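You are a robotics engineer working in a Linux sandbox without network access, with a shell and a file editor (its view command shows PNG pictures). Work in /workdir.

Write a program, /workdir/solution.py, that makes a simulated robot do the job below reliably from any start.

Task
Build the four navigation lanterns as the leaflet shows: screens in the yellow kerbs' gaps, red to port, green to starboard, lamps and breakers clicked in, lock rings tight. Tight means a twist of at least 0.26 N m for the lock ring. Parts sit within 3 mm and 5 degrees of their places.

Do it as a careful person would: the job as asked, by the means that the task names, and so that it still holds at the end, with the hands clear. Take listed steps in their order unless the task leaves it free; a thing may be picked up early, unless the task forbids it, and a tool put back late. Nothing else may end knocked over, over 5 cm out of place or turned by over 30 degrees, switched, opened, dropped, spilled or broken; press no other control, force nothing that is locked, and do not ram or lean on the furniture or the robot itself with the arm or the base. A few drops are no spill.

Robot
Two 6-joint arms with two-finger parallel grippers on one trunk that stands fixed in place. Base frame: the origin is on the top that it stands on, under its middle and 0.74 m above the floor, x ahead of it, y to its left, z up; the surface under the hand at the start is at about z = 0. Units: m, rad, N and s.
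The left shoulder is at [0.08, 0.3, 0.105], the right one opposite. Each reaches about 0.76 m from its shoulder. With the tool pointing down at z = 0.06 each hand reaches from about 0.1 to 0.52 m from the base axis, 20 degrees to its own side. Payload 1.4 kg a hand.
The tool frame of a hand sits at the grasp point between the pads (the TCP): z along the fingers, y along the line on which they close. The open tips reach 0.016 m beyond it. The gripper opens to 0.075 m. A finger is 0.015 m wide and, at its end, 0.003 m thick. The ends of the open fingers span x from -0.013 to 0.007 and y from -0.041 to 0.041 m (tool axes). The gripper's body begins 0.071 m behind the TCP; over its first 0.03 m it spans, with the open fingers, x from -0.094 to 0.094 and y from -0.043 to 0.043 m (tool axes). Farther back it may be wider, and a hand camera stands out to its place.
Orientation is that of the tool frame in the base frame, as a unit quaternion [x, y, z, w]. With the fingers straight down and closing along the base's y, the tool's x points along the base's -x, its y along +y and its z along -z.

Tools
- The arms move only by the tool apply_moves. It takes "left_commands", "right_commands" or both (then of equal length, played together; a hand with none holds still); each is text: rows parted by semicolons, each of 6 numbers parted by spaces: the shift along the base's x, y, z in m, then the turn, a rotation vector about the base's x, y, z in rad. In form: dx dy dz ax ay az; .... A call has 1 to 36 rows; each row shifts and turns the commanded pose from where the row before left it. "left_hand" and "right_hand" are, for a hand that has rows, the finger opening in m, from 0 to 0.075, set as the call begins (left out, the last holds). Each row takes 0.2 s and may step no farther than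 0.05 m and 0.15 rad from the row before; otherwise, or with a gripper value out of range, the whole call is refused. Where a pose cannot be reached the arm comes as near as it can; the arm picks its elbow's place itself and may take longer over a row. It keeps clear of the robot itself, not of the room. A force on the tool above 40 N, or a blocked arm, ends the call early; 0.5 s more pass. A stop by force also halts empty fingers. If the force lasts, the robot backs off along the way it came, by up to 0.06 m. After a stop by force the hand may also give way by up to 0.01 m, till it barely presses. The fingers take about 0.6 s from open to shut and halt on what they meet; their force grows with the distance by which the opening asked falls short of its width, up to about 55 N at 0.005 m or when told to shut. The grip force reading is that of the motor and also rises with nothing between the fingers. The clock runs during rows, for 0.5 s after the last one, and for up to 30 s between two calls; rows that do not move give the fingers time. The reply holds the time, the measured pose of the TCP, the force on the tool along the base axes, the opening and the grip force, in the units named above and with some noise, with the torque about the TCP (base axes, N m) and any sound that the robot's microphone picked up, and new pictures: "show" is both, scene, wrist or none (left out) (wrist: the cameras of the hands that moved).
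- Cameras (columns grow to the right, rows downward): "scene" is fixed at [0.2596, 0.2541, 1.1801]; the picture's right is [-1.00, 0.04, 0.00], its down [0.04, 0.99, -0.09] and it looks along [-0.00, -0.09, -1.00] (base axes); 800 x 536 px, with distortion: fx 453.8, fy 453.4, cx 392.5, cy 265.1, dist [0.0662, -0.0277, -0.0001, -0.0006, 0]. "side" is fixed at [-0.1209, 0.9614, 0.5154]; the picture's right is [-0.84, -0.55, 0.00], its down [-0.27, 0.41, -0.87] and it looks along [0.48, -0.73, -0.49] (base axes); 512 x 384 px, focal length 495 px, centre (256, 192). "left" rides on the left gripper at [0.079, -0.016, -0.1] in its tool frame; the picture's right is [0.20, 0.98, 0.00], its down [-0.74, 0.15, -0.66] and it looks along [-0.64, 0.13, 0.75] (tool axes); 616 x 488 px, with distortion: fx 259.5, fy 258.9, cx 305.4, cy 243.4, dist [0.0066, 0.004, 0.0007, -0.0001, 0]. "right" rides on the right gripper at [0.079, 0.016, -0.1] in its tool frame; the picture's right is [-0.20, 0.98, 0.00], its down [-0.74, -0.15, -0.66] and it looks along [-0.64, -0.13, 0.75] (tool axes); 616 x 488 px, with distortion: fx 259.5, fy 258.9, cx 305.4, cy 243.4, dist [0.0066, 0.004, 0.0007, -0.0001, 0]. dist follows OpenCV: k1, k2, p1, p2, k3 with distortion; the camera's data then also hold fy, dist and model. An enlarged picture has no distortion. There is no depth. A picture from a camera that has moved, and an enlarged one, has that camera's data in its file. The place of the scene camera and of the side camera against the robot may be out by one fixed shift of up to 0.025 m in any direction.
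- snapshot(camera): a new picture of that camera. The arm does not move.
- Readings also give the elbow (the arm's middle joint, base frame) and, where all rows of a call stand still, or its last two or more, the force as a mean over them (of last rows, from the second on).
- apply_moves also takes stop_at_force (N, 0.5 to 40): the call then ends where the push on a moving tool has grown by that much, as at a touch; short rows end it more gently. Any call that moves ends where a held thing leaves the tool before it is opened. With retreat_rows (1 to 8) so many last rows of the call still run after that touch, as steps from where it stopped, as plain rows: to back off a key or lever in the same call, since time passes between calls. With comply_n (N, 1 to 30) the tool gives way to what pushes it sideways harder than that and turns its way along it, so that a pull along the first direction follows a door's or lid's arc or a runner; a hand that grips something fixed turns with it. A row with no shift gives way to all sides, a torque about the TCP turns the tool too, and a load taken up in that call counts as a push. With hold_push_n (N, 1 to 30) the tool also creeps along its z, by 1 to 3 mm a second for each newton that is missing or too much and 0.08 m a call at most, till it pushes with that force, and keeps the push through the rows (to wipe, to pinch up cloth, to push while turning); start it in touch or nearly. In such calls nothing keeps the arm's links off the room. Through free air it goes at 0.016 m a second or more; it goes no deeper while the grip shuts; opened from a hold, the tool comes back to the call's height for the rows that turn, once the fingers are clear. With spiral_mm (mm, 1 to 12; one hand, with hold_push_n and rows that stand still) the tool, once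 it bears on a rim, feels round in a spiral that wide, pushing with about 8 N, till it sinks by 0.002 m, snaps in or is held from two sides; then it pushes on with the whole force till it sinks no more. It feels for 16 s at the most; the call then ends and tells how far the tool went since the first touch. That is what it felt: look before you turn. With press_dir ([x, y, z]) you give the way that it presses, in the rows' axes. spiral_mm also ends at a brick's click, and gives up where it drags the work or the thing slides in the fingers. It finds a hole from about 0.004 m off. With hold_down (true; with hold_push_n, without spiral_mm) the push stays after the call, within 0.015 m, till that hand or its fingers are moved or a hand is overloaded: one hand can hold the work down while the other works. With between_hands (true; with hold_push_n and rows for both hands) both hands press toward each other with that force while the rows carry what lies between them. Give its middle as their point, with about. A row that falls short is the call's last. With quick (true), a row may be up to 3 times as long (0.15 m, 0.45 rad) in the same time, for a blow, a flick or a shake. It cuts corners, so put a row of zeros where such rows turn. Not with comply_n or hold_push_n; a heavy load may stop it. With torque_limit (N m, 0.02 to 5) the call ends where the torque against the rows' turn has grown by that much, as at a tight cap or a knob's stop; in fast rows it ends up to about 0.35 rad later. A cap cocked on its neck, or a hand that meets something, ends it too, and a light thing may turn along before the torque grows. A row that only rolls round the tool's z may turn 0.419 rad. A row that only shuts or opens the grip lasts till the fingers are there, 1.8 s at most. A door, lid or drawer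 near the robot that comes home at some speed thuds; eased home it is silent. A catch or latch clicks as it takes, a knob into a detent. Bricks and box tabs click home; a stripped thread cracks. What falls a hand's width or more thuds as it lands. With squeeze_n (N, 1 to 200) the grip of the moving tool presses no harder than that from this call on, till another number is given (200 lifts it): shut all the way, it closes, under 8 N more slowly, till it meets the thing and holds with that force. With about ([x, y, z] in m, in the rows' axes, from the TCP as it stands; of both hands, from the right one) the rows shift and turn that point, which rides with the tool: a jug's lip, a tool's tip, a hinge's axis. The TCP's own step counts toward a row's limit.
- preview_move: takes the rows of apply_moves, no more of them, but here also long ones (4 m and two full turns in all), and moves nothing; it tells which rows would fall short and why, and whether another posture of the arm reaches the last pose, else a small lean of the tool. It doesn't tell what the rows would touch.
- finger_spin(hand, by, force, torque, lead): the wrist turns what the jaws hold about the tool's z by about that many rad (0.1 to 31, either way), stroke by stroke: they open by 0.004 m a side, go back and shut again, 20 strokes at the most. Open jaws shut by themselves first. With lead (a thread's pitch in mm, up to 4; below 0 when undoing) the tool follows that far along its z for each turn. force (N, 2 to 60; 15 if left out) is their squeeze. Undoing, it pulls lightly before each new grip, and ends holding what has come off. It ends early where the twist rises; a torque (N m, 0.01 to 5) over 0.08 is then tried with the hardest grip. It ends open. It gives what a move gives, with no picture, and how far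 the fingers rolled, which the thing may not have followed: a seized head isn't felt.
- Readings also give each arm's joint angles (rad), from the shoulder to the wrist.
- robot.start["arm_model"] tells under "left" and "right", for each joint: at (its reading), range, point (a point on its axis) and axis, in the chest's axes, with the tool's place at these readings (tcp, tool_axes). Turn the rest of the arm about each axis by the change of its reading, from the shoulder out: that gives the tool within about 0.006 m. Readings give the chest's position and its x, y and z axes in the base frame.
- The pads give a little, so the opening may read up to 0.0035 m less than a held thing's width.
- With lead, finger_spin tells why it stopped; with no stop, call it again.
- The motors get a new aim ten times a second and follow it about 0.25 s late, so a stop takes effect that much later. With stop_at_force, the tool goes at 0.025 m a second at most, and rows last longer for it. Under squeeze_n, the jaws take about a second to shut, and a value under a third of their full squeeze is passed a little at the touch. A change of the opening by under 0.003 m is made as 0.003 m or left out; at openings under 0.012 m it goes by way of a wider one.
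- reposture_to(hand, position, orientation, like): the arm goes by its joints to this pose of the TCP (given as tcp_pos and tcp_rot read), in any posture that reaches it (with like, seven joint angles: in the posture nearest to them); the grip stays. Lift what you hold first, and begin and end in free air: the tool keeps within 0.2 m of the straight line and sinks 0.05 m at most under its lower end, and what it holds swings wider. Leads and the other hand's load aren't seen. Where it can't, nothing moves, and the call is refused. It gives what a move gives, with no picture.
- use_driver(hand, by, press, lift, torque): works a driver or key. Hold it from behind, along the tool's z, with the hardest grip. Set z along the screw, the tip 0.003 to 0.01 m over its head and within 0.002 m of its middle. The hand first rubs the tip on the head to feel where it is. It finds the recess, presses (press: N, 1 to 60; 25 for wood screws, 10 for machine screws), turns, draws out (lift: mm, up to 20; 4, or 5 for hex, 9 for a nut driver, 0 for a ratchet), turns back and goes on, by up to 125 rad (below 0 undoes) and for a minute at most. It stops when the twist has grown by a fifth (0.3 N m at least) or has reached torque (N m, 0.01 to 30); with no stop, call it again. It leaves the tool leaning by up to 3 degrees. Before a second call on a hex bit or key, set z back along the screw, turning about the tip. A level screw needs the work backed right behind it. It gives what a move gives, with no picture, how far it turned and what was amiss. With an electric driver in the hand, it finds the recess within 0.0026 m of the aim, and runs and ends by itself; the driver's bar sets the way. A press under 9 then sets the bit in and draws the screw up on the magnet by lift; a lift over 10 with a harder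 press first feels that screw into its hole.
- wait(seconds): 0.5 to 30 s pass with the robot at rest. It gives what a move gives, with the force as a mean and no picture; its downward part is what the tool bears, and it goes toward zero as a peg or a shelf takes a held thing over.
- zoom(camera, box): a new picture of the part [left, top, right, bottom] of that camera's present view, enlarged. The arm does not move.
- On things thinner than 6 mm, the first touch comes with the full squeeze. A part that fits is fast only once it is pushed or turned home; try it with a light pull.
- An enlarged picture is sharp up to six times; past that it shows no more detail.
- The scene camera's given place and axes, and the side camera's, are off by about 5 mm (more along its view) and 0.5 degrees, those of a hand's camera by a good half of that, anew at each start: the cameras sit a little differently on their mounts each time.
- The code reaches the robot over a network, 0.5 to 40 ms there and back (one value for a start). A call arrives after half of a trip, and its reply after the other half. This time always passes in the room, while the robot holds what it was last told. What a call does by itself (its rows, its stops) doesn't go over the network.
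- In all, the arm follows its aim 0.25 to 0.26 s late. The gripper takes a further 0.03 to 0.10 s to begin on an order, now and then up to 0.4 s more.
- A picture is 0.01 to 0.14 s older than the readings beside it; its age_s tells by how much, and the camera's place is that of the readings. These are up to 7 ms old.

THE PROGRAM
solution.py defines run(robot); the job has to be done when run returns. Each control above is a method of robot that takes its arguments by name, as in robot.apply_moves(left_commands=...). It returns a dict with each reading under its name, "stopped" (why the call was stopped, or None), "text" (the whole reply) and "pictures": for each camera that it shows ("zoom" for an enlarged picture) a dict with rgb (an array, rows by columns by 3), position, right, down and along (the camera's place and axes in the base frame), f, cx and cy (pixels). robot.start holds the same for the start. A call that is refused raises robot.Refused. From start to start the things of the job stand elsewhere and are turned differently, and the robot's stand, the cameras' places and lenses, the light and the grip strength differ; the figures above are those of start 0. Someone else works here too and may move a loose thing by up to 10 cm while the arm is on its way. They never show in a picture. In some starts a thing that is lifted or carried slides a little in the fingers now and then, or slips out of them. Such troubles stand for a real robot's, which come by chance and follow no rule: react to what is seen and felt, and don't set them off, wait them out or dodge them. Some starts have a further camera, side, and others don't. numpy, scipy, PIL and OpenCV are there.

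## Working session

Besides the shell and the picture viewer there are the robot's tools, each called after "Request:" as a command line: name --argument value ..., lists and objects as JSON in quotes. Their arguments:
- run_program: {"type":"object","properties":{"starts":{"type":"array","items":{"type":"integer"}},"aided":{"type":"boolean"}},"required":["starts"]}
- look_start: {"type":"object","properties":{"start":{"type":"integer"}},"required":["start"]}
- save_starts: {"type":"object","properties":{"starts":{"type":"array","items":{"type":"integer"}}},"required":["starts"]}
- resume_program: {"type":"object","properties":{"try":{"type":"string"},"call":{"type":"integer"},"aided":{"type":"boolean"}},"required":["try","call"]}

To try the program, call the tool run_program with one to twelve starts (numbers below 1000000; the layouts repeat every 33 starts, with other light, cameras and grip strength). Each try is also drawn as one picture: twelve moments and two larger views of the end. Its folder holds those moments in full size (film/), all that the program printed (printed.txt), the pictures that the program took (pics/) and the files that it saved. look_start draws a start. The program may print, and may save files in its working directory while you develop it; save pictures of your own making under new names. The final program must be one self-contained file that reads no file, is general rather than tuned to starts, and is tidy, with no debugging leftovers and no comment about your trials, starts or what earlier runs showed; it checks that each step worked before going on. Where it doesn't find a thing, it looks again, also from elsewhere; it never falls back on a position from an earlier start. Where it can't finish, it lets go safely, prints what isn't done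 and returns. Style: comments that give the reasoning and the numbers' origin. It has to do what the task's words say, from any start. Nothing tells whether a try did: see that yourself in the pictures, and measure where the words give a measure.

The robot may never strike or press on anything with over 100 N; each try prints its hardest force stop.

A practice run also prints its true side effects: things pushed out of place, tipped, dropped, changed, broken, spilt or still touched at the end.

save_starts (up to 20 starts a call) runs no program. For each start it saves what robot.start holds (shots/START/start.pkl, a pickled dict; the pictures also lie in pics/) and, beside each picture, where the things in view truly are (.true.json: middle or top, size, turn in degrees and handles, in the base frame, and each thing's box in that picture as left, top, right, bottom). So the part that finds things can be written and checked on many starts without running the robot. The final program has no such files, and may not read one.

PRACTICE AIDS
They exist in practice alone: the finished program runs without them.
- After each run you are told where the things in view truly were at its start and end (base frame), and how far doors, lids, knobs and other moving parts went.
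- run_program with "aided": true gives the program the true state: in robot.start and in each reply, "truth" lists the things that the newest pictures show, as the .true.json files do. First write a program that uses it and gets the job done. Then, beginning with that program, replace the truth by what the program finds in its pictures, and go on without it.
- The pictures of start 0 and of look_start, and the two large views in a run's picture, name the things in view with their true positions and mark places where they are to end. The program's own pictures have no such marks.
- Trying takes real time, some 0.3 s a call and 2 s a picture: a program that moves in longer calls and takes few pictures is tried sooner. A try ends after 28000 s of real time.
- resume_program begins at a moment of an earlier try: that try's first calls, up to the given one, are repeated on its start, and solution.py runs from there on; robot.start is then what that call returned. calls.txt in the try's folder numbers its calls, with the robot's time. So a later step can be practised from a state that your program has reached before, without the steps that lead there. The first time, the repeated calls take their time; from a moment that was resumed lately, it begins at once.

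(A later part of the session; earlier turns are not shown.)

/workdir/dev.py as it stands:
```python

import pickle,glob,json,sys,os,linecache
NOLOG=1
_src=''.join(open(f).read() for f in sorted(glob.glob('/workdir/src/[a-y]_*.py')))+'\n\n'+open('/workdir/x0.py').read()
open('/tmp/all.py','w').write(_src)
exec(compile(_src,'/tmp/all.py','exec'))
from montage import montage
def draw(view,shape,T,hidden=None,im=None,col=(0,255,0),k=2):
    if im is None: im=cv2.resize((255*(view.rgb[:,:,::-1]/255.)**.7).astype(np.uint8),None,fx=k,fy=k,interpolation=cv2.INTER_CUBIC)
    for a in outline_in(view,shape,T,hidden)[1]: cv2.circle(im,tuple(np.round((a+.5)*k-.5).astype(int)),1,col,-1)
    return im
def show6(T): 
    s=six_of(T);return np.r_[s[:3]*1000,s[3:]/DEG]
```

```bash
cd /workdir && cat src/h_hands.py
```

```text
# ------------------------------------------------------------------------------------------------------ handling

LOOK_RISE = 0.035  # from this far over its grip, the hand's camera sees a part clear of the fingers
CLOSE_REACHES = np.array([3, 2, 1, 0.6, 0.5]) * MM
GOOD_FIT, POOR_FIT = 0.7, 0.46  # in a close view a right fit mostly finds 0.8 of the edges, a wrong one under 0.4


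def fit_resting(view, shape, expected, turns, hidden):
    """Finds a resting part within 12 mm of where it is expected, trying some turns about the vertical."""
    middle = shift(*carry(expected, shape.middle))
    tries = [middle @ turn(2, angle) @ inv(middle) @ expected for angle in turns]
    _, pixels, T = max(((*best_shift(view, shape, T, 12 * MM, hidden), T) for T in tries), key=lambda one: one[0])
    T, fits = slid(view, T, pixels, middle[:3, 3]), []
    for farther in np.array([0, -5, 5]) * MM:  # away from the bar, the hand's height may be a few millimetres off
        start = shift(*farther * unit(middle[:3, 3] - view.pose[:3, 3])) @ T
        fits.append(fit_pose([view], shape, start, shift(*carry(T, shape.middle)),
                             [5 * MM, 5 * MM, 1.5 * MM, 0.3 * DEG, 0.3 * DEG, 10 * DEG], CLOSE_REACHES, hidden, T))
        if fits[-1].support > GOOD_FIT:
            break
    return max(fits, key=lambda fit: fit.support)


def nearest_alike(kind, pose, like):
    """Of the poses in which a part looks as it does at `pose`, the one turned least from `like`."""
    if kind.round:
        return pose @ turn(2, heading_of(pose[:3, :3].T @ like[:3, 0]))
    return max(pose @ kind.symmetries, key=lambda T: np.trace(T[:3, :3].T @ like[:3, :3]))


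def padded(shape, pose, factor):
    """A shape's outline points, spread out round its middle."""
    return carry(pose, shape.middle + (shape.hull - shape.middle) * factor)


def tips_on(tool, point):
    """The pose, turned like `tool`, at which the shut fingers' lowest edge, or their flat end, is on a point."""
    ends = np.array([(FINGER_FRONT, 0, FINGER[0, 0]), (FINGER[0, 1], 0, FINGER[0, 0])])
    heights = carry(tool, ends)[:, 2]
    touching = ends[heights.argmin()] if np.ptp(heights) > MM else ends.mean(axis=0)
    return shift(*point - carry(tool, touching)) @ tool


class Hands:
    """Picks parts up and puts them down. A part that is held is not among the bench's."""

    def __init__(self, arms, bench, survey):
        self.arms, self.bench, self.survey = arms, bench, survey

    def travel(self, arm, T, rise, **options):
        """Takes the tool by a free way to a height over a pose, with the other arm folded away to its own side."""
        if not self.bench.try_swing(arm.other, arm.other.parked):
            raise Trouble(f'the {arm.other.side} arm is in the way')
        arm.rest = np.zeros(6)
        over, at = arm.joints_for(np.array([raised(T, rise), T]))
        try:
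            if not slack_of(np.array([over, at])).min() > -1 * DEG:
                raise NoWay(f'the {arm.side} arm does not reach that far')
            self.bench.swing(arm, over, [np.clip(at, JOINT_LOW, JOINT_HIGH)], **options)
        except Trouble:
            arm.shunned.append(T)
            raise

    def route(self, part, goal):
        """The transfers that bring a part to a place, setting it down on the way where it has to be."""
        kind, obstacles = part.kind, self.bench.obstacles(part)
        start, grips = Place(part.pose, LOOK_RISE), kind.grips
        if start.rate(kind, grips, self.arms, obstacles).costs.min() > 3:
            costs = start.rate(kind, kind.odd_grips, self.arms, obstacles).costs
            grips = np.r_[grips, kind.odd_grips[np.unique(costs.argsort(axis=1)[:, :15])]].view(np.recarray)
        route, relays = [Transfer(*(place.rate(kind, grips, self.arms, obstacles) for place in (start, goal)))], []
        if not np.isfinite(start.costs.min() + goal.costs.min()):
            return route
        upright, lying = ([rest for rest in kind.rests if low < rest[2, 2] <= high] for low, high in ((0.9, 1), (-0.9, 0.9)))
        spots = self.bench.free_spots(part, self.arms[0])
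        # A part that stands is the easier to take again, and stays where it is put.
        for batch, rests in ((spots, upright), (spots[:8], lying), (spots[8:], lying)):
            if cost_of(route) < (2 if rests is upright else 4) * Transfer.EFFORT * len(route):
                break
            for spot, rest in itertools.product(batch, rests):
                spins = SPINS[:1] if kind.round and rests is upright else SPINS[::2]
                relays += [Place(spot @ spin @ rest, LOOK_RISE).rate(kind, grips, self.arms, obstacles) for spin in spins]
            route = cheapest_route(start, goal, relays)
        return route

    def locate(self, arm, part):
        """Corrects a resting part's pose by a close picture."""
        view = arm.look(padded(part.shape, part.pose, 1.3))
        arm.cover_hand(view)
        for other in self.bench.parts:
            ranges = [np.linalg.norm(one.middle() - view.pose[:3, 3]) for one in (other, part)]
            if 0.04 < ranges[0] < ranges[1] - 0.015:
                view.cover(carry(other.pose, other.shape.hull))
        spins = (0,) if part.kind.round and abs(part.pose[2, 2]) > 0.9 else np.array([0, -12, 12]) * DEG
        fit = fit_resting(view, part.shape, part.pose, spins, lambda P: self.bench.hides(P, part))
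        if DEBUG: note('locate', view, part.shape, fit, part.pose)
        if fit.support < POOR_FIT or fit.count < 25:
            self.bench.forget(part)
            self.survey.look_with(arm)
            raise Trouble(f'the {part} is not where it was')
        part.pose = nearest_alike(part.kind, fit.pose, part.pose)

    def pick(self, part, transfer):
        arm = self.arms[transfer.arm]
        grip = inv(part.pose) @ transfer.takes
        self.travel(arm, transfer.takes, LOOK_RISE, opening=FULLY_OPEN)
        self.locate(arm, part)
        T = part.pose @ grip
        arm.shunned.append(T)  # till the grip has worked
        self.grasp(arm, part, T, LOOK_RISE, transfer.grip.width, transfer.grip.opening)
        arm.lift(LOOK_RISE)
        arm.shunned.pop()
        return arm

    def grasp(self, arm, part, T, rise, width, opening):
        """Comes down to the tool pose T and shuts the fingers on a part."""
        self.bench.forget(part)
        left = arm.descend(T, rise, opening=opening)
        if DEBUG: print('   at grip', s6(step_between(T, arm.tool())))
        if left > 5 * MM:
            raise Trouble(f'the fingers came down on something at the {part}')
        found = arm.set_fingers(0, part.kind.squeeze)
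        if DEBUG: print(f'   gripped {found / MM:.1f} of {width / MM:.1f}', arm.read('finger_force'))
        if not width - 5 * MM < found < width + 3 * MM:
            arm.set_fingers(free_opening(max(width, found)))
            raise Trouble(f'the fingers missed the {part}')
        pose = inv(arm.tool()) @ part.pose
        pose[1, 3] = (inv(T) @ part.pose)[1, 3]  # the fingers centre what they take
        arm.held, part.built = Hold(part, pose, found), False

    def measure_hold(self, arm):
        """Corrects the held part's pose in the fingers by a close picture; it may have slid and turned there."""
        hold = arm.held
        if not arm.still_holds():
            raise Trouble(f'the {hold.part} slipped out of the fingers')
        view = arm.look(padded(hold.shape, arm.tool() @ hold.pose, 1.3))
        to_tool, pads, expected = inv(view.tool), view.tool @ shift(*PAD), view.tool @ hold.pose

        def hidden(P):
            return in_fingers(carry(to_tool, P), view.opening, 0.7 * MM) | self.bench.hides(P)

        def fit_from(start):
            return fit_pose([view], hold.shape, start, pads, [2 * MM, 0.5 * MM, 2 * MM, 1 * DEG, 4 * DEG, 3 * DEG],
                            CLOSE_REACHES, hidden)

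        best = fit_from(expected)
        merit = best.support + 0.05
        for angle in (0, -12, 12, -25, 25):
            if best.support < GOOD_FIT + 0.1 * (angle == 0):
                T = pads @ turn(1, angle * DEG) @ inv(pads) @ expected
                fit = fit_from(slid(view, T, best_shift(view, hold.shape, T, 12 * MM, hidden)[1], pads[:3, 3], False))
                if fit.support - 0.15 * (angle != 0) > merit:  # a turn is rare, and needs clear evidence
                    best, merit = fit, fit.support - 0.15 * (angle != 0)
        if DEBUG: note('hold', view, hold.shape, best, expected, hidden, frame=pads)
        if best.support > 0.35:
            hold.pose = to_tool @ best.pose

    def tool_for(self, arm, pose):
        """The tool's pose, close to its present turn, that puts the held part at `pose`."""
        return nearest_alike(arm.held.part.kind, pose, arm.tool() @ arm.held.pose) @ inv(arm.held.pose)

    def carry_over(self, arm, poses, rise, on_bar, extra=0.0):
        """Takes the held part over the handiest of some poses, each with an `extra` cost; gives that pose."""
        for _ in range(4):
            tools = poses @ inv(arm.held.pose)
            costs = extra + grip_costs(arm, tools, free_opening(arm.held.width, 7 * MM), rise, self.bench.obstacles(),
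                                       on_bar, lenient=True)
            best = np.unravel_index(costs.argmin(), costs.shape)
            if not np.isfinite(costs[best]):
                break
            try:
                self.travel(arm, tools[best], rise)
                return poses[best]
            except NoWay as trouble:
                print(trouble)
        raise Trouble(f'the {arm.held.part} is not held in a way that lets it be put there')

    def release(self, arm, pose, rise):
        """Lets go of a part that has come to rest. The load comes off first, or the soft arm would spring down."""
        part = arm.held.part
        arm.follow([arm.tool()])
        arm.set_fingers(free_opening(arm.held.width))
        arm.held, part.pose, part.score = None, pose, 1.0
        self.bench.parts.append(part)
        arm.lift(rise)

    def set_down(self, arm, poses, extra=0.0):
        """Stands the held part on the bench in the handiest of some poses."""
        pose = self.carry_over(arm, poses, LOOK_RISE, False, extra)
        self.measure_hold(arm)
        T = self.tool_for(arm, pose)
        left = arm.descend(raised(T, -2 * MM), LOOK_RISE)
        if DEBUG: print('   set down', s6(step_between(T, arm.tool())))
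        if left > 10 * MM:
            arm.shunned.append(T)
            raise Trouble(f'something lies where the {arm.held.part} was to go')
        self.release(arm, T @ arm.held.pose, LOOK_RISE)

    def put_aside(self, arm):
        """Sets the held part down wherever the arm best can: at rest if it may be, else just as it is held."""
        hold, kind = arm.held, arm.held.part.kind
        rests = kind.rests + [resting(hold.shape, DOWN @ hold.pose)]
        poses = np.array(self.bench.free_spots(hold.part, arm))[:, None, None] @ SPINS[:, None] @ np.array(rests)
        order = 0.1 * np.arange(len(poses))[:, None, None]
        self.set_down(arm, poses, np.r_[[4 - 4 * rest[2, 2] for rest in kind.rests], 15] + order)
```

```bash
cd /workdir && cat src/i_job.py x0.py
```

```text
# ------------------------------------------------------------------------------------------------------- the job

STATIONS = ('port', 'masthead', 'stern', 'starboard')


class Seat:
    """Where a part belongs. Heights are those of the part's underside over the bench, in mm.

    It comes down from `clear`, can hang up on some `rims`, comes to rest at `rests`, and is pressed or screwed on from
    there to `home`. It passes the first rim best a little `aside`, along its own x.
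    """

    def __init__(self, station, kind, colour, clear, rims, rests, home, x=0.0, heading=0.0, aside=0.0):
        self.station, self.kind, self.colour = station, kind, colour
        self.on_bar = shift(x, STATION_Y[station], rests * MM) @ turn(2, heading)
        self.rise, self.sink, self.aside = (clear - rests) * MM, (rests - home) * MM, aside * MM
        self.rims = (np.array(rims) - rests) * MM
        self.part, self.snapped, self.done = None, False, False
        self.turned = 0.0  # how far a lock ring has been screwed on

    def __str__(self):
        return f'{STATIONS[self.station]} {self.kind.name}'


def leaflet_steps():
    """The leaflet's five steps, each with its four seats from port to starboard."""
    stations, facing = range(4), KERBS[:, 0] + np.pi
    return [[Seat(k, LAMPS, 'white', 50, [41.2], 28, 26) for k in stations],
            [Seat(k, SCREENS[sort], colour, 75, [41.2], 35.8, 35.8, heading=facing[k], aside=0.8 if sort == 1 else 0.2)
             for k, sort, colour in zip(stations, (0, 1, 2, 0), ('black', 'blue', 'grey', 'black'))],
            # A lens has most play round a screen when it is aimed toward the screen's middle.
            [Seat(k, LENSES, colour, 79, [71.8, 41.2], 35.8, 35.8, heading=facing[k], aside=aside)
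             for k, colour, aside in zip(stations, ('red', 'clear', 'clear', 'green'), (0.4, 4, 0.6, 0.4))],
            [Seat(k, RINGS, 'black', 93, [75], 33, 29) for k in stations],
            [Seat(k, BREAKERS, colour, 40, [29.9], 23.4, 22.4, x=HOLDER_X)
             for k, colour in enumerate(('purple', 'red', 'orange', 'purple'))]]


class Job:
    # Each try is aimed this far along the hand's camera's line of sight, where a picture tells least.
    AIMS = np.array([0, -1.2, 1.2, 0, -2.5, 2.5]) * MM
    THREAD_PITCH = 2 * MM
    # A free-running ring reads up to 0.18 N m from the joints' friction, so this reading means 0.37 N m or more.
    TIGHT = 0.55

    def __init__(self, robot):
        self.rig, self.bench = Rig(robot), Bench()
        self.arms = left, right = [Arm(self.rig, side) for side in FOOT]
        left.other, right.other = right, left
        self.survey = Survey(self.rig, self.bench, self.arms)
        self.hands = Hands(self.arms, self.bench, self.survey)
        self.steps = leaflet_steps()
        self.seats = [seat for step in self.steps for seat in step]

    def prepare(self):
        for arm in self.arms:
            arm.swing([np.r_[arm.joints()[0], FOLDED], arm.parked])  # back and up, over everything
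        self.survey.find_bar()
        for arm in self.arms:  # as far aside as the room allows, now that it is known
            any(self.bench.has_room(arm, q) and self.bench.try_swing(arm, q) for q in map(arm.turned_out, (1.0, 0.8, 0.6)))
        if self.survey.find_bar() < 0.6:
            raise Trouble('the scene camera does not show the bar')
        for arm in self.arms:
            self.bench.try_swing(arm.other, arm.other.parked)
            self.bench.calibrate(arm)
        self.survey.search(len(self.seats))

    def build(self):
        for number, step in enumerate(self.steps):
            for _, seat in itertools.product(range(6), step):
                # Nothing goes on a lantern that lacks an earlier part; the breakers stand apart.
                ready = seat.kind is BREAKERS or number == 0 or self.steps[number - 1][seat.station].done
                if ready and not seat.done:
                    self.attempt(seat)

    def attempt(self, seat):
        if DEBUG: print(f'== {seat} t={self.rig.readings["clock"]:.0f} cpu={time.process_time():.0f}')
        self.rig.snapped = seat.snapped
        try:
            if seat.part is None:
                self.bring(seat)
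            if seat.kind is RINGS:
                self.screw(seat)
            elif seat.sink:
                self.click(seat)
            seat.done = True
        except Trouble as trouble:
            print(f'{seat}: {trouble}')
            seat.snapped = self.rig.snapped
            self.clear_hands()
            if self.survey.sure_parts() < len(self.seats):
                self.survey.search(len(self.seats))

    def clear_hands(self):
        """Lifts the hands off the work and sets down what they hold."""
        for arm, first in itertools.product(self.arms, (True, False, False, False)):
            try:
                if not arm.still_holds() and arm.opening == 0:
                    arm.follow([arm.tool()])
                    arm.set_fingers(free_opening(arm.read('gripper_width')))
                if first and arm.tool()[2, 3] < 0.1:
                    arm.lift(min(0.1 - arm.tool()[2, 3], 0.06))
                if arm.still_holds():
                    self.hands.put_aside(arm)
            except Trouble as trouble:
                print(trouble)

    def bring(self, seat):
        """Fetches the handiest part of the right sort, by way of other grips if need be, and puts it in its seat."""
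        goal = Place(self.bench.bar @ seat.on_bar, seat.rise, on_bar=True)
        for _ in range(5):
            self.survey.check()
            routes = {part: self.hands.route(part, goal) for part in self.bench.loose(seat.kind, seat.colour)}
            if not routes:
                raise Trouble('the part is not to be seen')
            part = min(routes, key=lambda part: cost_of(routes[part]) + 20 * (part.score < Survey.SURE))
            if not np.isfinite(cost_of(routes[part])):
                raise Trouble('no arm can bring the part there')
            transfer = routes[part][0]
            if DEBUG: route_note(part, routes[part])
            arm = self.hands.pick(part, transfer)
            if transfer.end is goal:
                return self.insert(arm, seat)
            self.hands.set_down(arm, transfer.end.pose @ part.kind.symmetries)
        raise Trouble('the part does not come within reach')

    def insert(self, arm, seat):
        """Puts the held part into its seat. Where that fails, it is lifted, measured and aimed anew."""
        pose, part = self.bench.bar @ seat.on_bar, arm.held.part
        self.hands.carry_over(arm, pose @ part.kind.symmetries, seat.rise, True)
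        for along in self.AIMS:
            self.hands.measure_hold(arm)
            self.rig.snapped = False
            T = self.hands.tool_for(arm, pose)
            T = shift(*along * unit(T[:2, 0])) @ T
            if DEBUG: T = shift(*test_offset(seat)) @ T
            T = self.lower(arm, T, seat)
            if T is not None and self.held_in_seat(arm, seat):
                width, seat.arm, seat.tool = arm.held.width, arm, T
                self.hands.release(arm, nearest_alike(part.kind, pose, T @ arm.held.pose), seat.rise)
                part.built = True
                if self.sits(arm, part):
                    seat.part = part
                    return
                self.hands.grasp(arm, part, T, seat.rise, width, free_opening(width))
            arm.lift(seat.rise + pose[2, 3] - (arm.tool() @ arm.held.pose)[2, 3])
        raise Trouble('the part does not go in')

    def lower(self, arm, T, seat):
        """Lowers the held part past each rim toward the tool pose T. Gives the pose it ends at, or None."""
        pose = self.bench.bar @ seat.on_bar
        aside = shift(*seat.aside * pose[:2, 0])
        at = aside @ raised(T, seat.rise)
        arm.settle(at, 1 * MM, tries=1)
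        self.bench.sight_bar(arm)
        arm.settle(at, 0.4 * MM)
        if DEBUG: print('   over', s6(step_between(at, arm.tool())))
        for rim in [*seat.rims, 2 * MM]:
            for stop in (aside @ raised(T, rim + above) for above in (16 * MM, 9 * MM, 3.5 * MM)):
                if rim in seat.rims and at[2, 3] - stop[2, 3] > 4 * MM and arm.height_over(at) < 4 * MM:
                    arm.glide(at, stop)
                    at = stop
            # 5 mm beyond a rim the soft arm pushes with under 3 N, too little to tip a part in the fingers.
            goal = aside @ raised(T, rim - 5 * MM)
            arm.follow(line_between(at, goal, 2.5 * MM), pause=1)
            if DEBUG: print('   down', round(rim / MM - 5, 1), s6(step_between(T, arm.tool())))
            if arm.height_over(goal) > 2.2 * MM and arm.height_over(T) > 2.7 * MM:
                if not self.feel_way(arm, goal, seat):
                    return None
                if rim < 0.02:  # this rim guides the part right into its seat
                    T = shift(*arm.tool()[:2, 3] - goal[:2, 3]) @ T
            at, aside = goal, np.eye(4)
        return T if arm.height_over(T) < 3.2 * MM else None

    @staticmethod
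    def feel_way(arm, T, seat):
        """Slides a part that hangs on a rim over T round and round, pressing lightly, until it drops in.

        It begins to slide at a sideways push of about 1 N, and then 2 mm farther out for each newton more. The push
        grows so slowly that the spiral's turns lie closer together than a seat is wide. A screen is twisted, too.
        """
        T = raised(T, arm.height_over(T))
        axis = shift(*(T @ arm.held.pose)[:3, 3])
        for first in range(0, 4 if seat.kind is BREAKERS else 8, 2):
            turns = first + np.arange(1, 17) / 8
            twists = 2.5 * DEG * (seat.kind in SCREENS) * np.sin(2 * np.pi * turns * 1.6)
            push = (0.75 + 0.15 * turns) * np.exp(2j * np.pi * turns)
            arm.push([*axis @ turn(2, twists) @ inv(axis) @ T, T, T],
                     [*np.c_[push.real, push.imag, np.full(16, -1.7)], -2.5 * UP, -3 * UP])
            if DEBUG: print('   feel', first, s6(step_between(T, arm.tool())))
            if arm.height_over(T) < -2.5 * MM:
                return True
        return False

    def held_in_seat(self, arm, seat):
        """Whether the part is down in its seat; on a rim it may have slid or tipped in the fingers instead."""
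        self.bench.sight_bar(arm)
        self.hands.measure_hold(arm)
        stands, pose = arm.tool() @ arm.held.pose, self.bench.bar @ seat.on_bar
        if DEBUG: print('   in seat', s6(step_between(nearest_alike(arm.held.part.kind, pose, stands), stands)))
        high = carry(stands, arm.held.shape.middle)[2] - carry(pose, arm.held.shape.middle)[2]
        foot = min(carry(stands, [(0, 0, 0), (0, 0, arm.held.shape.height)]), key=lambda end: end[2])
        aside = (foot - pose[:3, 3]) @ arm.tool()[:3, 1]  # across the camera's line of sight, where a picture tells most
        return high < 3.5 * MM and abs(aside) < (1.8 if seat.kind is BREAKERS else 3) * MM

    def sits(self, arm, part):
        """Whether a part on the bar is seen in its place."""
        for _ in range(2):
            view = arm.look(padded(part.shape, part.pose, 1.3))
            arm.cover_hand(view)
            hidden = lambda P: self.bench.hides(P, part)
            fits = [fit_pose([view], part.shape, raised(part.pose, height), shift(*part.middle()),
                             [1.5 * MM, 1.5 * MM, 3 * MM, 2 * DEG, 2 * DEG, 6 * DEG], CLOSE_REACHES, hidden, part.pose)
                    for height in (0, 5 * MM)]
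            fit = max(fits, key=lambda fit: fit.support + 0.05 * (fit is fits[0]))
            if DEBUG: note('seated', view, part.shape, fit, part.pose, hidden, more=[round(f.support, 2) for f in fits])
            moved = np.linalg.norm(carry(fit.pose, part.shape.middle) - part.middle())
            spin = 0 if part.kind.round else step_between(part.pose, fit.pose)[5]
            # The edges of an empty holder alone give a breaker's fit up to 0.5.
            if (fit.support > (0.58 if part.kind is BREAKERS else POOR_FIT) and moved < 3.2 * MM
                    and abs(spin) < (4 if part.kind in SCREENS else 10) * DEG):
                return True
            self.bench.sight_bar(arm)
        return False

    def best_press(self, seat):
        """The arm and the tool pose for pressing on a part's top: upright, and as near as may be to where a hand is."""
        top = raised(self.bench.bar @ seat.on_bar, seat.part.shape.height)
        turned = [*top @ SPINS @ DOWN, *top @ SPINS @ turn(1, 15 * DEG) @ DOWN, *top @ SPINS @ turn(1, -15 * DEG) @ DOWN]
        tools, options = np.array([tips_on(T, top[:3, 3]) for T in [seat.tool, *turned]]), []
        for arm in self.arms:
            away = np.array([np.linalg.norm(step_between(arm.tool(), T)[3:]) for T in tools])
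            costs = (grip_costs(arm, tools, 4 * MM, 0.02, self.bench.obstacles(seat.part), True) + 2 * (arm is not seat.arm)
                     + ((np.pi - lean_of(tools)) / (8 * DEG)) ** 2 + 1.5 * (away > 4 * DEG) + 0.3 * away)
            if seat.kind is BREAKERS:  # the two tips should stand side by side along its narrow top
                costs += 4 * (tools[:, :3, 1] @ top[:3, 0]) ** 2
            options.append((costs.min(), arm, tools[costs.argmin()]))
        cost, arm, T = min(options, key=lambda option: option[0])
        if not np.isfinite(cost):
            raise Trouble('no arm can press the part in')
        return arm, T

    def click(self, seat):
        """Presses a lamp or a breaker home with the fingers' tips, harder and harder until it snaps."""
        if not self.rig.snapped:
            arm, T = self.best_press(seat)
            if not 5 * MM < arm.height_over(T) < 0.05 or np.linalg.norm(step_between(arm.tool(), T)[[0, 1, 3, 4, 5]]
                                                                       / [0.03, 0.03, 0.07, 0.07, 0.07]) > 1:
                self.hands.travel(arm, T, 0.02)
                self.bench.sight_bar(arm)
            arm.set_fingers(4 * MM, 200)
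            arm.settle(raised(T, 8 * MM), 0.6 * MM)
            arm.follow([raised(T, 5 * MM), raised(T, 2 * MM), T])
            force, slid_off = 0, False
            # They snap at 16 to 26 N, and the robot stops by itself at 40 N.
            while not (self.rig.snapped or slid_off) and force < 44 and arm.read('ft_force')[2] < 32:
                force, before = max(force + 4, 12), force
                arm.push([T] * 4, -np.outer(np.linspace(before, force, 5)[1:], UP))
                slid_off = np.linalg.norm(step_between(T, arm.tool())[:3]) > 7 * MM
                if DEBUG: print('   press', force, s6(step_between(T, arm.tool())), arm.read('ft_force'))
            arm.push([T] * 4, -np.outer(np.linspace(force, 0, 5)[1:], UP))
            arm.lift(0.02)
            if not self.rig.snapped:
                arm.shunned.append(T)
                self.take_stock(arm, seat)
                raise Trouble('the part does not click in')
        seat.part.pose = raised(seat.part.pose, -seat.sink)

    def take_stock(self, arm, seat):
        """After a failure at a seat: forgets its part if that is no longer there."""
        arm.set_fingers(FULLY_OPEN / 2)
        if not self.sits(arm, seat.part):
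            self.bench.forget(seat.part)
            seat.part = None

    def best_stroke(self, seat):
        """The arm, the grip and the first and last heading of the longest clockwise stroke round a ring."""
        grips, obstacles = RINGS.grips.pose[:5], self.bench.obstacles(seat.part)
        tools, options = (self.bench.bar @ seat.on_bar @ SPINS)[None] @ grips[:, None], []
        for arm in self.arms:
            low, high = (grip_costs(arm, tools, 0.07, rise, obstacles, True) for rise in (5 * MM, seat.rise))
            for half in (4, 3, 2, 1):  # in steps of 15 degrees
                costs = np.max([high] + [np.roll(low, k, axis=1) for k in range(-half, half + 1)], axis=0) + 16 / half
                grip, middle = np.unravel_index(costs.argmin(), costs.shape)
                options.append((costs.min() + 2 * (arm is not seat.arm), arm, grips[grip],
                                (middle + half) * 15 * DEG, (middle - half) * 15 * DEG))
        cost, *stroke = min(options, key=lambda option: option[0])
        if DEBUG: print('   stroke', round(cost, 1), stroke[0].side, round(180 - lean_of(stroke[1]) / DEG), np.array(stroke[2:]) / DEG)
        if not np.isfinite(cost):
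            raise Trouble('no arm can turn the ring')
        return stroke

    def screw(self, seat):
        """Screws a lock ring down, stroke by stroke, until the twist shows it tight."""
        arm, grip, first, last = self.best_stroke(seat)

        def tool_at(heading, lower=0.0):
            sunk = min(seat.turned / (2 * np.pi) * self.THREAD_PITCH, seat.sink)
            return raised(self.bench.bar @ seat.on_bar, -sunk - lower) @ turn(2, heading) @ grip

        def turn_to(start, end, lower):
            arm.follow([tool_at(a, lower) for a in np.linspace(start, end, 2 + int(abs(end - start) / 0.125))[1:]])

        heading = (first + last) / 2
        self.hands.travel(arm, tool_at(heading), seat.rise, opening=0.07)
        self.bench.sight_bar(arm)
        if arm.descend(tool_at(heading), seat.rise) > 5 * MM:
            raise Trouble('the fingers came down on something')
        twist, stiff, squeeze, limit = 0.0, 0.0, 24, seat.turned + 7 * np.pi  # it takes two turns
        while twist < self.TIGHT and seat.turned < limit:
            turn_to(heading, first, 0)
            heading, slipped = first, 0.0
            found = arm.set_fingers(0, squeeze)
            if abs(found - RINGS.grips.width[0]) > 4 * MM:
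                raise Trouble('the fingers missed the ring')
            while twist < self.TIGHT and heading > last + 1e-3 and slipped < 20 * DEG:
                # The twist rises within 10 degrees, and fingers that slip much farther would walk off the ring.
                step = min(20 * DEG if stiff < 0.25 else 4 * DEG, heading - last)
                turn_to(heading, heading - step, 2 * MM)
                heading, seat.turned, twist = heading - step, seat.turned + step, arm.read('moment')[2]
                slipped, stiff = slipped + step * (twist > 0.25), max(twist, stiff - 0.03)
                if DEBUG: print(f'   turn {seat.turned / DEG:.0f} {twist:.2f}', s6(step_between(tool_at(heading), arm.tool())), arm.read('ft_force'), found)
            squeeze += 8 * (slipped >= 20 * DEG)
            arm.follow([arm.tool()])
            arm.set_fingers(0.07)
        turn_to(heading, (first + last) / 2, 0)
        arm.lift(seat.rise)
        if twist < self.TIGHT:
            raise Trouble('the ring does not take the thread')
        seat.part.pose = raised(self.bench.bar @ seat.on_bar, -seat.sink)
        self.sits(arm, seat.part)

    def leave(self):
        self.clear_hands()
        for arm in self.arms:
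            self.bench.try_swing(arm, arm.parked)


def run(robot):
    job = Job(robot)
    if DEBUG: JOB.append(job)
    try:
        job.prepare()
        job.build()
    except (Trouble, robot.Refused) as trouble:
        print(f'Giving up: {trouble}')
    if job.bench.bar is not None:
        job.leave()
    undone = [str(seat) for seat in job.seats if not seat.done]
    print(f'Not done: {", ".join(undone)}.' if undone else 'All four lanterns are built.')
import pickle, time, os
np.set_printoptions(precision=1,suppress=True,linewidth=190,floatmode='fixed')
def s6(s): return np.r_[s[:3]/MM,s[3:]/DEG]
DEBUG=True
SHOWN=[0];JOB=[];CALLS=[0]
def note(tag,view,shape,fit,expected,hidden=None,keep=True,frame=None,more=''):
    SHOWN[0]+=1
    m=shift(*shape.middle) if hasattr(shape,'middle') else inv(expected)@view.tool
    if frame is None: d=step_between(expected@m,fit.pose@m)
    else: d=six_of(inv(frame)@fit.pose@inv(expected)@frame)
    print('  ',tag,f'#{SHOWN[0]} c{CALLS[0]}',round(fit.support,2),fit.count,s6(d),more)
    if keep:
        im=(255*(view.rgb[:,:,::-1]/255.)**.7).astype(np.uint8)
        for p in outline_in(view,shape,fit.pose,hidden)[1]: cv2.circle(im,tuple(np.round(p).astype(int)),1,(0,255,0),-1)
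        cv2.imwrite(f'fit{SHOWN[0]:03d}_{tag}.jpg',im)
    if tag in('hold','seated','locate'):
        pickle.dump(dict(pose=view.pose,tool=view.tool,opening=view.opening,focal=view.focal,centre=view.centre,dist=view.dist,fit=fit.pose,expected=expected,call=CALLS[0],
            shape=[k for k,v in globals().items() if v is shape][0],jpg=cv2.imencode('.jpg',view.rgb,[cv2.IMWRITE_JPEG_QUALITY,95])[1]),open(f'fit{SHOWN[0]:03d}.pkl','wb'))
def heard(reply):
    CALLS[0]+=1
    for l in reply['text'].split('\n'):
        if l.startswith(('heard','stopped')) or 'reach' in l: print(f'   !! c{CALLS[0]}',l[:200])
def route_note(part,R):
    print('  ',part,f'{part.score:.2f}',part.middle()/MM,[('LR'[t.arm],round(180-lean_of(t.takes)/DEG),round(180-lean_of(t.puts)/DEG),round(t.grip.width/MM),float(round(t.grip.doubt,1)),float(round(t.cost,1)),*map(int,t.end.pose[:2,3]/MM)) for t in R])
def survey_note(S,view,maps):
    SHOWN[0]+=1;P=S.bench.loose()
    print('   survey',f'#{SHOWN[0]} c{CALLS[0]}',view.camera,S.sure_parts(),len(S.bench.parts),[f'{p} {p.score:.2f}' for p in P if p.score<.68])
    im=view.rgb[:,:,::-1].copy();im[view.covered>0]//=2
    for p in P:
        for a in outline_in(view,p.shape,p.pose)[1]: cv2.circle(im,tuple(np.round(a).astype(int)),1,(0,255,0),-1)
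        cv2.putText(im,f'{p.colour[:3]} {p.kind.name[:4]} {p.score:.2f}',tuple(np.round(view.project(p.middle())).astype(int)-40),0,len(im)/2300,(0,255,255),2)
    k=min(1,1400/im.shape[1]);cv2.imwrite(f'fit{SHOWN[0]:03d}_survey.jpg',cv2.resize(im,None,fx=k,fy=k,interpolation=cv2.INTER_AREA))
def dump(job,name='state.pkl'):
    b=job.bench;S=job.survey
    pickle.dump(dict(bar=b.bar,parts=[(p.kind.name,p.colour,p.pose,p.score,p.built) for p in b.parts],leaflet=S.leaflet,seen=S.seen,wooden=S.wooden,strange=S.strange,correction=S.correction,
        arms=[(a.errors,a.mount,a.given_mount) for a in job.arms]),open(name,'wb'))
import builtins
_LOG=[]
def print(*a,**k):
    if not os.path.exists('/workdir/dev.py') or 'NOLOG' not in globals():
        if not _LOG: _LOG.append(open('log.txt','w'))
        builtins.print(*a,file=_LOG[0],flush=True)
        if not(a and str(a[0]).startswith(('Not done','All four','Giving','SUM'))): return
    builtins.print(*a,**k)
OFFSET=[np.zeros(2)]
def test_offset(seat): return OFFSET[0]
```

```bash
cd /workdir && cat t36.py t23.py dev.py; ls runs/019_start77 | head -30; grep -n "==\|screen\|survey" runs/019_start77/log.txt | head -60
```

```text
from dev import *
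def pic(f):
    d=json.load(open(f[:-4]+'.json'));d['rgb']=cv2.imread(f)[:,:,::-1].copy();return d
st=pickle.load(open('shots/0/start.pkl','rb'))
def mount(side):
    T=shift(*st[side+'_tcp_pos']);T[:3,:3]=Rotation.from_quat(st[side+'_tcp_rot']).as_matrix()
    return inv(T)@View(st['pictures'][side]).pose
def tipviews(d):
    F=sorted(glob.glob(d+'/pics/*.png'))
    for a,b in zip(F,F[1:]):
        n=int(os.path.basename(a)[:3]);side=b.split('_')[-1][:-4]
        if n<100 and a.endswith('zoom.png') and side in FOOT and int(os.path.basename(b)[:3])==n+1:
            v=View(pic(a),side);v.pose=mount(side);yield side,n,v
if __name__=='__main__':
  ims=[];tips=OpenFingertips()
  for d in sorted(glob.glob('runs/019_*')):
    for side,n,v in tipviews(d):
        _,pixels=best_shift(v,tips,np.eye(4),9*MM)
        fit=fit_pose([v],tips,slid(v,np.eye(4),pixels,PAD,level=False),Arm.TIPS,[5*MM]*3+[.2*DEG]*3,np.array([3,2,1,.5,.5])*MM,expected=np.eye(4))
        print(d[-2:],side,n,round(fit.support,2),show6(fit.pose)[:3])
        if side=='left' and d[-2:] in('77','72','75','68'):
            im=draw(v,tips,fit.pose,k=1)[150:400];cv2.putText(im,d[-2:],(5,20),0,.7,(0,255,255),2);ims.append(im)
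  montage(ims,'tmp/m.jpg',2)
from t21 import *
def why(s,xy,k=0):
    job=state_job(s);b=job.bench;H=job.hands
    p=min(b.parts,key=lambda p:np.linalg.norm(p.middle()[:2]*1000-xy));kind=p.kind
    print(s,p,p.middle()*1000,'axis',heading_of(p.pose[:3,2])/DEG)
    obs=b.obstacles(p)
    print(' near',[(str(o),(o.middle()*1000).round()) for o in b.parts if o is not p and np.linalg.norm(o.middle()-p.middle())<.09], 'bar coords',carry(inv(b.bar),p.middle())*1000)
    for name,g in(('usual',kind.grips),('odd',kind.odd_grips)):
        P=Place(p.pose,LOOK_RISE).rate(kind,g,job.arms,obs);P0=Place(p.pose,LOOK_RISE).rate(kind,g,job.arms,[]);P1=Place(p.pose,.01).rate(kind,g,job.arms,obs)
        print(' ',name,P.costs.min(axis=1),'no obstacles',P0.costs.min(axis=1),'rise 10',P1.costs.min(axis=1), [round(180-lean_of(P0.tools[a,P0.costs[a].argmin()])/DEG) for a in (0,1)])
for s,xy in((27,(483,1)),(5,(390,-98)),(12,(633,-469)),(14,(672,225)),(14,(585,209)),(14,(775,231)),(14,(729,426)),(15,(783,-228))): why(s,xy)

import pickle,glob,json,sys,os,linecache
NOLOG=1
_src=''.join(open(f).read() for f in sorted(glob.glob('/workdir/src/[a-y]_*.py')))+'\n\n'+open('/workdir/x0.py').read()
open('/tmp/all.py','w').write(_src)
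exec(compile(_src,'/tmp/all.py','exec'))
from montage import montage
def draw(view,shape,T,hidden=None,im=None,col=(0,255,0),k=2):
    if im is None: im=cv2.resize((255*(view.rgb[:,:,::-1]/255.)**.7).astype(np.uint8),None,fx=k,fy=k,interpolation=cv2.INTER_CUBIC)
    for a in outline_in(view,shape,T,hidden)[1]: cv2.circle(im,tuple(np.round((a+.5)*k-.5).astype(int)),1,col,-1)
    return im
def show6(T): 
    s=six_of(T);return np.r_[s[:3]*1000,s[3:]/DEG]
calls.txt
film
film.png
fit018_survey.jpg
fit019.pkl
fit019_locate.jpg
fit020.pkl
fit020_hold.jpg
fit021.pkl
fit021_locate.jpg
fit022.pkl
fit022_hold.jpg
fit025.pkl
fit025_hold.jpg
fit026.pkl
fit026_seated.jpg
fit027.pkl
fit027_locate.jpg
fit028.pkl
fit028_hold.jpg
fit029.pkl
fit029_locate.jpg
fit030.pkl
fit030_hold.jpg
fit031.pkl
fit031_locate.jpg
fit032.pkl
fit032_hold.jpg
fit035.pkl
fit035_hold.jpg
20:   survey #18 c61 scene 20 20 []
21:== port lamp t=130 cpu=22
44:== masthead lamp t=249 cpu=47
74:== stern lamp t=383 cpu=75
105:== starboard lamp t=513 cpu=92
106:gone: ('grey medium screen', array([0.1, 0.5, 0.0]))
107:   survey #48 c264 scene 20 20 []
136:== port wide screen t=652 cpu=108
137:   black wide screen 0.91 [449.8 365.4  18.0] [('L', 0, 0, 34, 0.0, 7.3, 331, 391)]
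151:== masthead narrow screen t=702 cpu=109
152:   blue narrow screen 0.82 [  3.1 620.8  18.0] [('L', 0, 0, 31, 0.0, 6.5, 46, 619), ('L', 0, 0, 31, 0.0, 8.1, 331, 301)]
158:   blue narrow screen 1.00 [ 59.4 619.6  18.0] [('L', 0, 0, 31, 0.0, 8.2, 331, 301)]
171:== stern medium screen t=777 cpu=115
172:stern medium screen: no arm can bring the part there
173:== starboard wide screen t=777 cpu=115
174:   black wide screen 0.91 [419.5 567.7  18.0] [('L', 6, 6, 34, 0.0, 8.3, 333, 121)]
187:== stern medium screen t=814 cpu=116
188:stern medium screen: no arm can bring the part there
189:== stern medium screen t=814 cpu=116
190:stern medium screen: no arm can bring the part there
191:== stern medium screen t=814 cpu=116
192:stern medium screen: no arm can bring the part there
193:== stern medium screen t=814 cpu=116
194:stern medium screen: no arm can bring the part there
195:== stern medium screen t=814 cpu=117
196:stern medium screen: no arm can bring the part there
197:== port lens t=814 cpu=117
212:== masthead lens t=859 cpu=118
227:== starboard lens t=908 cpu=119
242:== port lock ring t=946 cpu=120
298:== masthead lock ring t=1078 cpu=123
341:== starboard lock ring t=1191 cpu=125
384:== port breaker t=1306 cpu=127
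401:== masthead breaker t=1354 cpu=128
419:== stern breaker t=1397 cpu=129
467:== starboard breaker t=1560 cpu=130
487:Not done: stern medium screen, stern lens, stern lock ring.
```

```bash
cd /workdir && cat t21.py t22.py; sed -n 168,228p src/b_vision.py; nproc
```

```text
from t17 import *
from common import load_true
KINDS={k.name:k for k,_,_ in SORTS}
def state_job(s):
    run=f'/workdir/runs/013_start{s}'
    if 12<=s<=23 and s!=21:
        job,st=setup(run,s);b=job.bench;S=job.survey;S.leaflet=st['leaflet']
        b.parts=[Part(KINDS[k],c,T,sc) for k,c,T,sc,_ in st['parts']]
        solid=lambda m:cv2.morphologyEx(m.view(np.uint8),cv2.MORPH_OPEN,np.ones((3,3))).view(bool)
        b.clutter=[Clutter(b.bar,solid(st['wooden']),.018)];b.unseen=Clutter(b.bar,~st['seen'],.055)
        if s in(14,15):
            for t in load_true(s):
                if not any(np.linalg.norm(p.middle()-t['centre'])<.03 for p in b.parts): b.parts.append(true_part(t))
    else:
        class R: start=pickle.load(open(f'/workdir/shots/{s}/start.pkl','rb'))
        job=Job(R);b=job.bench;S=job.survey;b.bar=pickle.load(open('/workdir/bars.pkl','rb'))[s];b.bar[2,3]=0
        v=View(R.start['pictures']['scene']);S.cover_known(v)
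        S.leaflet=find_leaflet(v,colour_maps(v,S.area_in(v,(IN_USE[0],BOARD[1],*IN_USE[2:]))&(v.covered==0))['clear'],b.bar)
        b.parts=[true_part(t) for t in load_true(s)];g=level_grid(b.bar,*IN_USE,CELL);b.unseen=Clutter(b.bar,np.zeros(g.shape[:2],bool),.055)
        br=[p for p in b.parts if p.kind is BREAKERS]
        if len(br)==2:
            m=(br[0].middle()+br[1].middle())/2;u=unit(br[0].middle()-br[1].middle());d=g-m
            b.clutter=[Clutter(b.bar,(abs(d@u)<.08)&(abs(d@np.cross(UP,u))<.016),.018)]
    b.fixtures=[Prism(b.bar@shift(WALL_X+.5),.5,1.5,0,-1,2),*(Prism(b.bar@shift(y=k*(SIDE_Y+.5)),1.5,.5,0,-1,2) for k in(-1,1)),Prism(S.leaflet@shift(.1),.104,LEAFLET.y+5*MM,0,-.01,LEAFLET.top+.01)]
    for a in job.arms:
        a.reading=a.aim=forward(a.parked);a.may_swing=lambda g:True
        def swing(goals,a=a,opening=None,**k):
            a.reading=a.aim=forward(goals[-1])
            if opening is not None: a.opening=opening
        a.swing=swing
    return job
def true_part(t):
    n=t['name'];c=t['centre'];T=shift(c[0],c[1])@turn(2,t['yaw']*DEG)
    for key,k,col in(('wide',SCREENS[0],'black'),('narrow',SCREENS[1],'blue'),('medium',SCREENS[2],'grey'),('red l',LENSES,'red'),('green',LENSES,'green'),('clear',LENSES,'clear'),('ring',RINGS,'black'),('lamp',LAMPS,'white'),('three',BREAKERS,'purple'),('ten',BREAKERS,'red'),('five',BREAKERS,'orange')):
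        if key in n: return Part(k,col,T@(k.stands+k.rests)[0])
def simulate(s):
    job=state_job(s);b=job.bench;H=job.hands;out=[];t0=time.process_time()
    for seat in job.seats:
        goal=Place(b.bar@seat.on_bar,seat.rise,True);R={p:H.route(p,goal) for p in b.loose(seat.kind,seat.colour)}
        if not R: continue
        p=min(R,key=lambda p:cost_of(R[p]));r=R[p];c=cost_of(r)-6*len(r);tag=''.join('LRlr'[t.arm+2*(t.grip.doubt>.3)] for t in r);err=''
        if np.isfinite(c):
            for t in r:
                a=job.arms[t.arm]
                try:
                    T=t.takes;H.travel(a,T,LOOK_RISE,opening=.075);b.forget(p)
                    a.held=Hold(p,inv(T)@p.pose,t.grip.width);H.carry_over(a,t.end.pose@p.kind.symmetries,t.end.rise,t.end.on_bar)
                except Trouble as e: err+='!'+str(e)[4:30]+('H' if a.held else '')
                b.forget(p);a.held=None;p.pose=t.end.pose;b.parts.append(p);a.opening=.04
        else: err=f'@{(p.middle()*1000).round()} {goal.costs.min():.0f}'
        p.pose=goal.pose;p.built=True
        if seat.kind is RINGS:
            seat.part=p;seat.arm=job.arms[r[-1].arm];dev.DEBUG=False
            try: st=job.best_stroke(seat);tag+=f'/{st[0].side[0]}{(st[2]-st[3])/DEG:.0f}/'
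            except Trouble: err+='!stroke'
        out.append(f'{seat.kind.name.split()[-1][:2]}:{tag}{c:.0f}{err}')
    print(s,f'{time.process_time()-t0:.0f}s',[round(a.parked[0],1) .item() for a in job.arms],*out,flush=True)
if __name__=='__main__':
    for s in map(int,sys.argv[1:]): simulate(s)
import sys,glob,re
for d in sorted(glob.glob(f'runs/{sys.argv[1]}_*')):
    L=open(d+'/log.txt').read().split('\n');name=''
    print(d, 'feel',sum('feel' in l for l in L),'over',sum(l.startswith('   over') for l in L),'lag',sum(l.startswith('   lag') for l in L), 'picks',sum('gripped' in l for l in L))
    last=None
    for i,l in enumerate(L):
        if l and not l.startswith((' ','==','bar','SUM')) and l!=last: print('    ',i+1,l[:150]);last=l
        elif '!!' in l and 'snap' not in l: print('    ',i+1,l[:150])
        at = np.clip(np.round(pixels), 0, self.size - 1).astype(int)
        return inside & (self.covered[at[..., 1], at[..., 0]] == 0)

    def cover(self, points, margin=2):
        """Marks the outline of a convex thing as hiding whatever lies behind it."""
        outline = cv2.convexHull(np.round(self.project(points)).astype(np.int32))
        cv2.fillConvexPoly(self.covered, outline, 1)
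        cv2.polylines(self.covered, [outline], True, 1, 2 * margin)

    def cover_balls(self, centres, radius):
        """Marks the convex thing that some balls of one radius span, as far as it lies ahead of the camera."""
        ball = radius * unit(np.array([p for p in itertools.product((-1, 0, 1), repeat=3) if any(p)]))
        points = (np.array(centres)[:, None] + ball).reshape(-1, 3)
        ahead = carry(inv(self.pose), points)[:, 2] > 0.02
        if ahead.any():
            self.cover(points[ahead], 1)

    def enlarged(self, power):
        """The same view with `power` times the pixels each way and without distortion."""
        large = View({'rgb': np.zeros((*self.size[::-1] * power, 3), np.uint8), 'position': self.pose[:3, 3],
                      **dict(zip(('right', 'down', 'along'), self.pose[:3, :3].T)), 'f': self.focal[0] * power,
                      'cx': (self.centre[0] + 0.5) * power, 'cy': (self.centre[1] + 0.5) * power})
        rays = (self.pixels() - self.centre) / self.focal[0]
        source = self.project(carry(self.pose, np.insert(rays, 2, 1, axis=-1))).astype(np.float32)
        large.rgb = self.sample(cv2.resize(source, tuple(large.size)), 0.3).astype(np.uint8)
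        return large

    def paste(self, piece):
        """Pastes in an enlarged picture from the same camera, brought to this one's exposure; gives its place."""
        scale = self.focal / piece.focal
        M = np.c_[np.diag(scale), self.centre - scale * piece.centre]
        inside = cv2.warpAffine(np.ones(piece.rgb.shape[:2], np.uint8), M, tuple(self.size), flags=cv2.INTER_NEAREST) > 0
        colours = cv2.warpAffine(piece.rgb, M, tuple(self.size), borderMode=cv2.BORDER_REPLICATE)[inside]
        gain = np.median((self.rgb[inside] + 1.0) / (colours + 1.0), axis=0)
        self.rgb[inside] = np.minimum(colours * gain, 255)
        return inside

    def smooth(self, blur):
        if blur not in self._smooth:
            self._smooth[blur] = cv2.GaussianBlur(self.rgb.astype(np.float32), (0, 0), blur)
        return self._smooth[blur]

    def sample(self, pixels, blur=1.0):
        """Colours at a two-dimensional array of pixel places."""
        pixels = pixels.astype(np.float32)
        return cv2.remap(self.smooth(blur), pixels[..., 0], pixels[..., 1], cv2.INTER_LINEAR,
                         borderMode=cv2.BORDER_REPLICATE)

    def scale_at(self, point):
        """Pixels to the metre at a point."""
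        return self.focal[0] / max((point - self.pose[:3, 3]) @ self.pose[:3, 2], 0.02)


def outline_in(view, shape, T, hidden=None):
    """A shape's visible edge points: in its own frame, as pixels, their normals in the picture, colour steps."""
    P, tangents, steps = shape.wires(carry(inv(T), view.pose[:3, 3]))
    W = carry(T, P)
    pixels = view.project(W)
    along = unit(view.project(carry(T, P + 1e-4 * tangents)) - pixels)
    keep = view.shows(pixels)
    if hidden is not None and keep.any():
2
```

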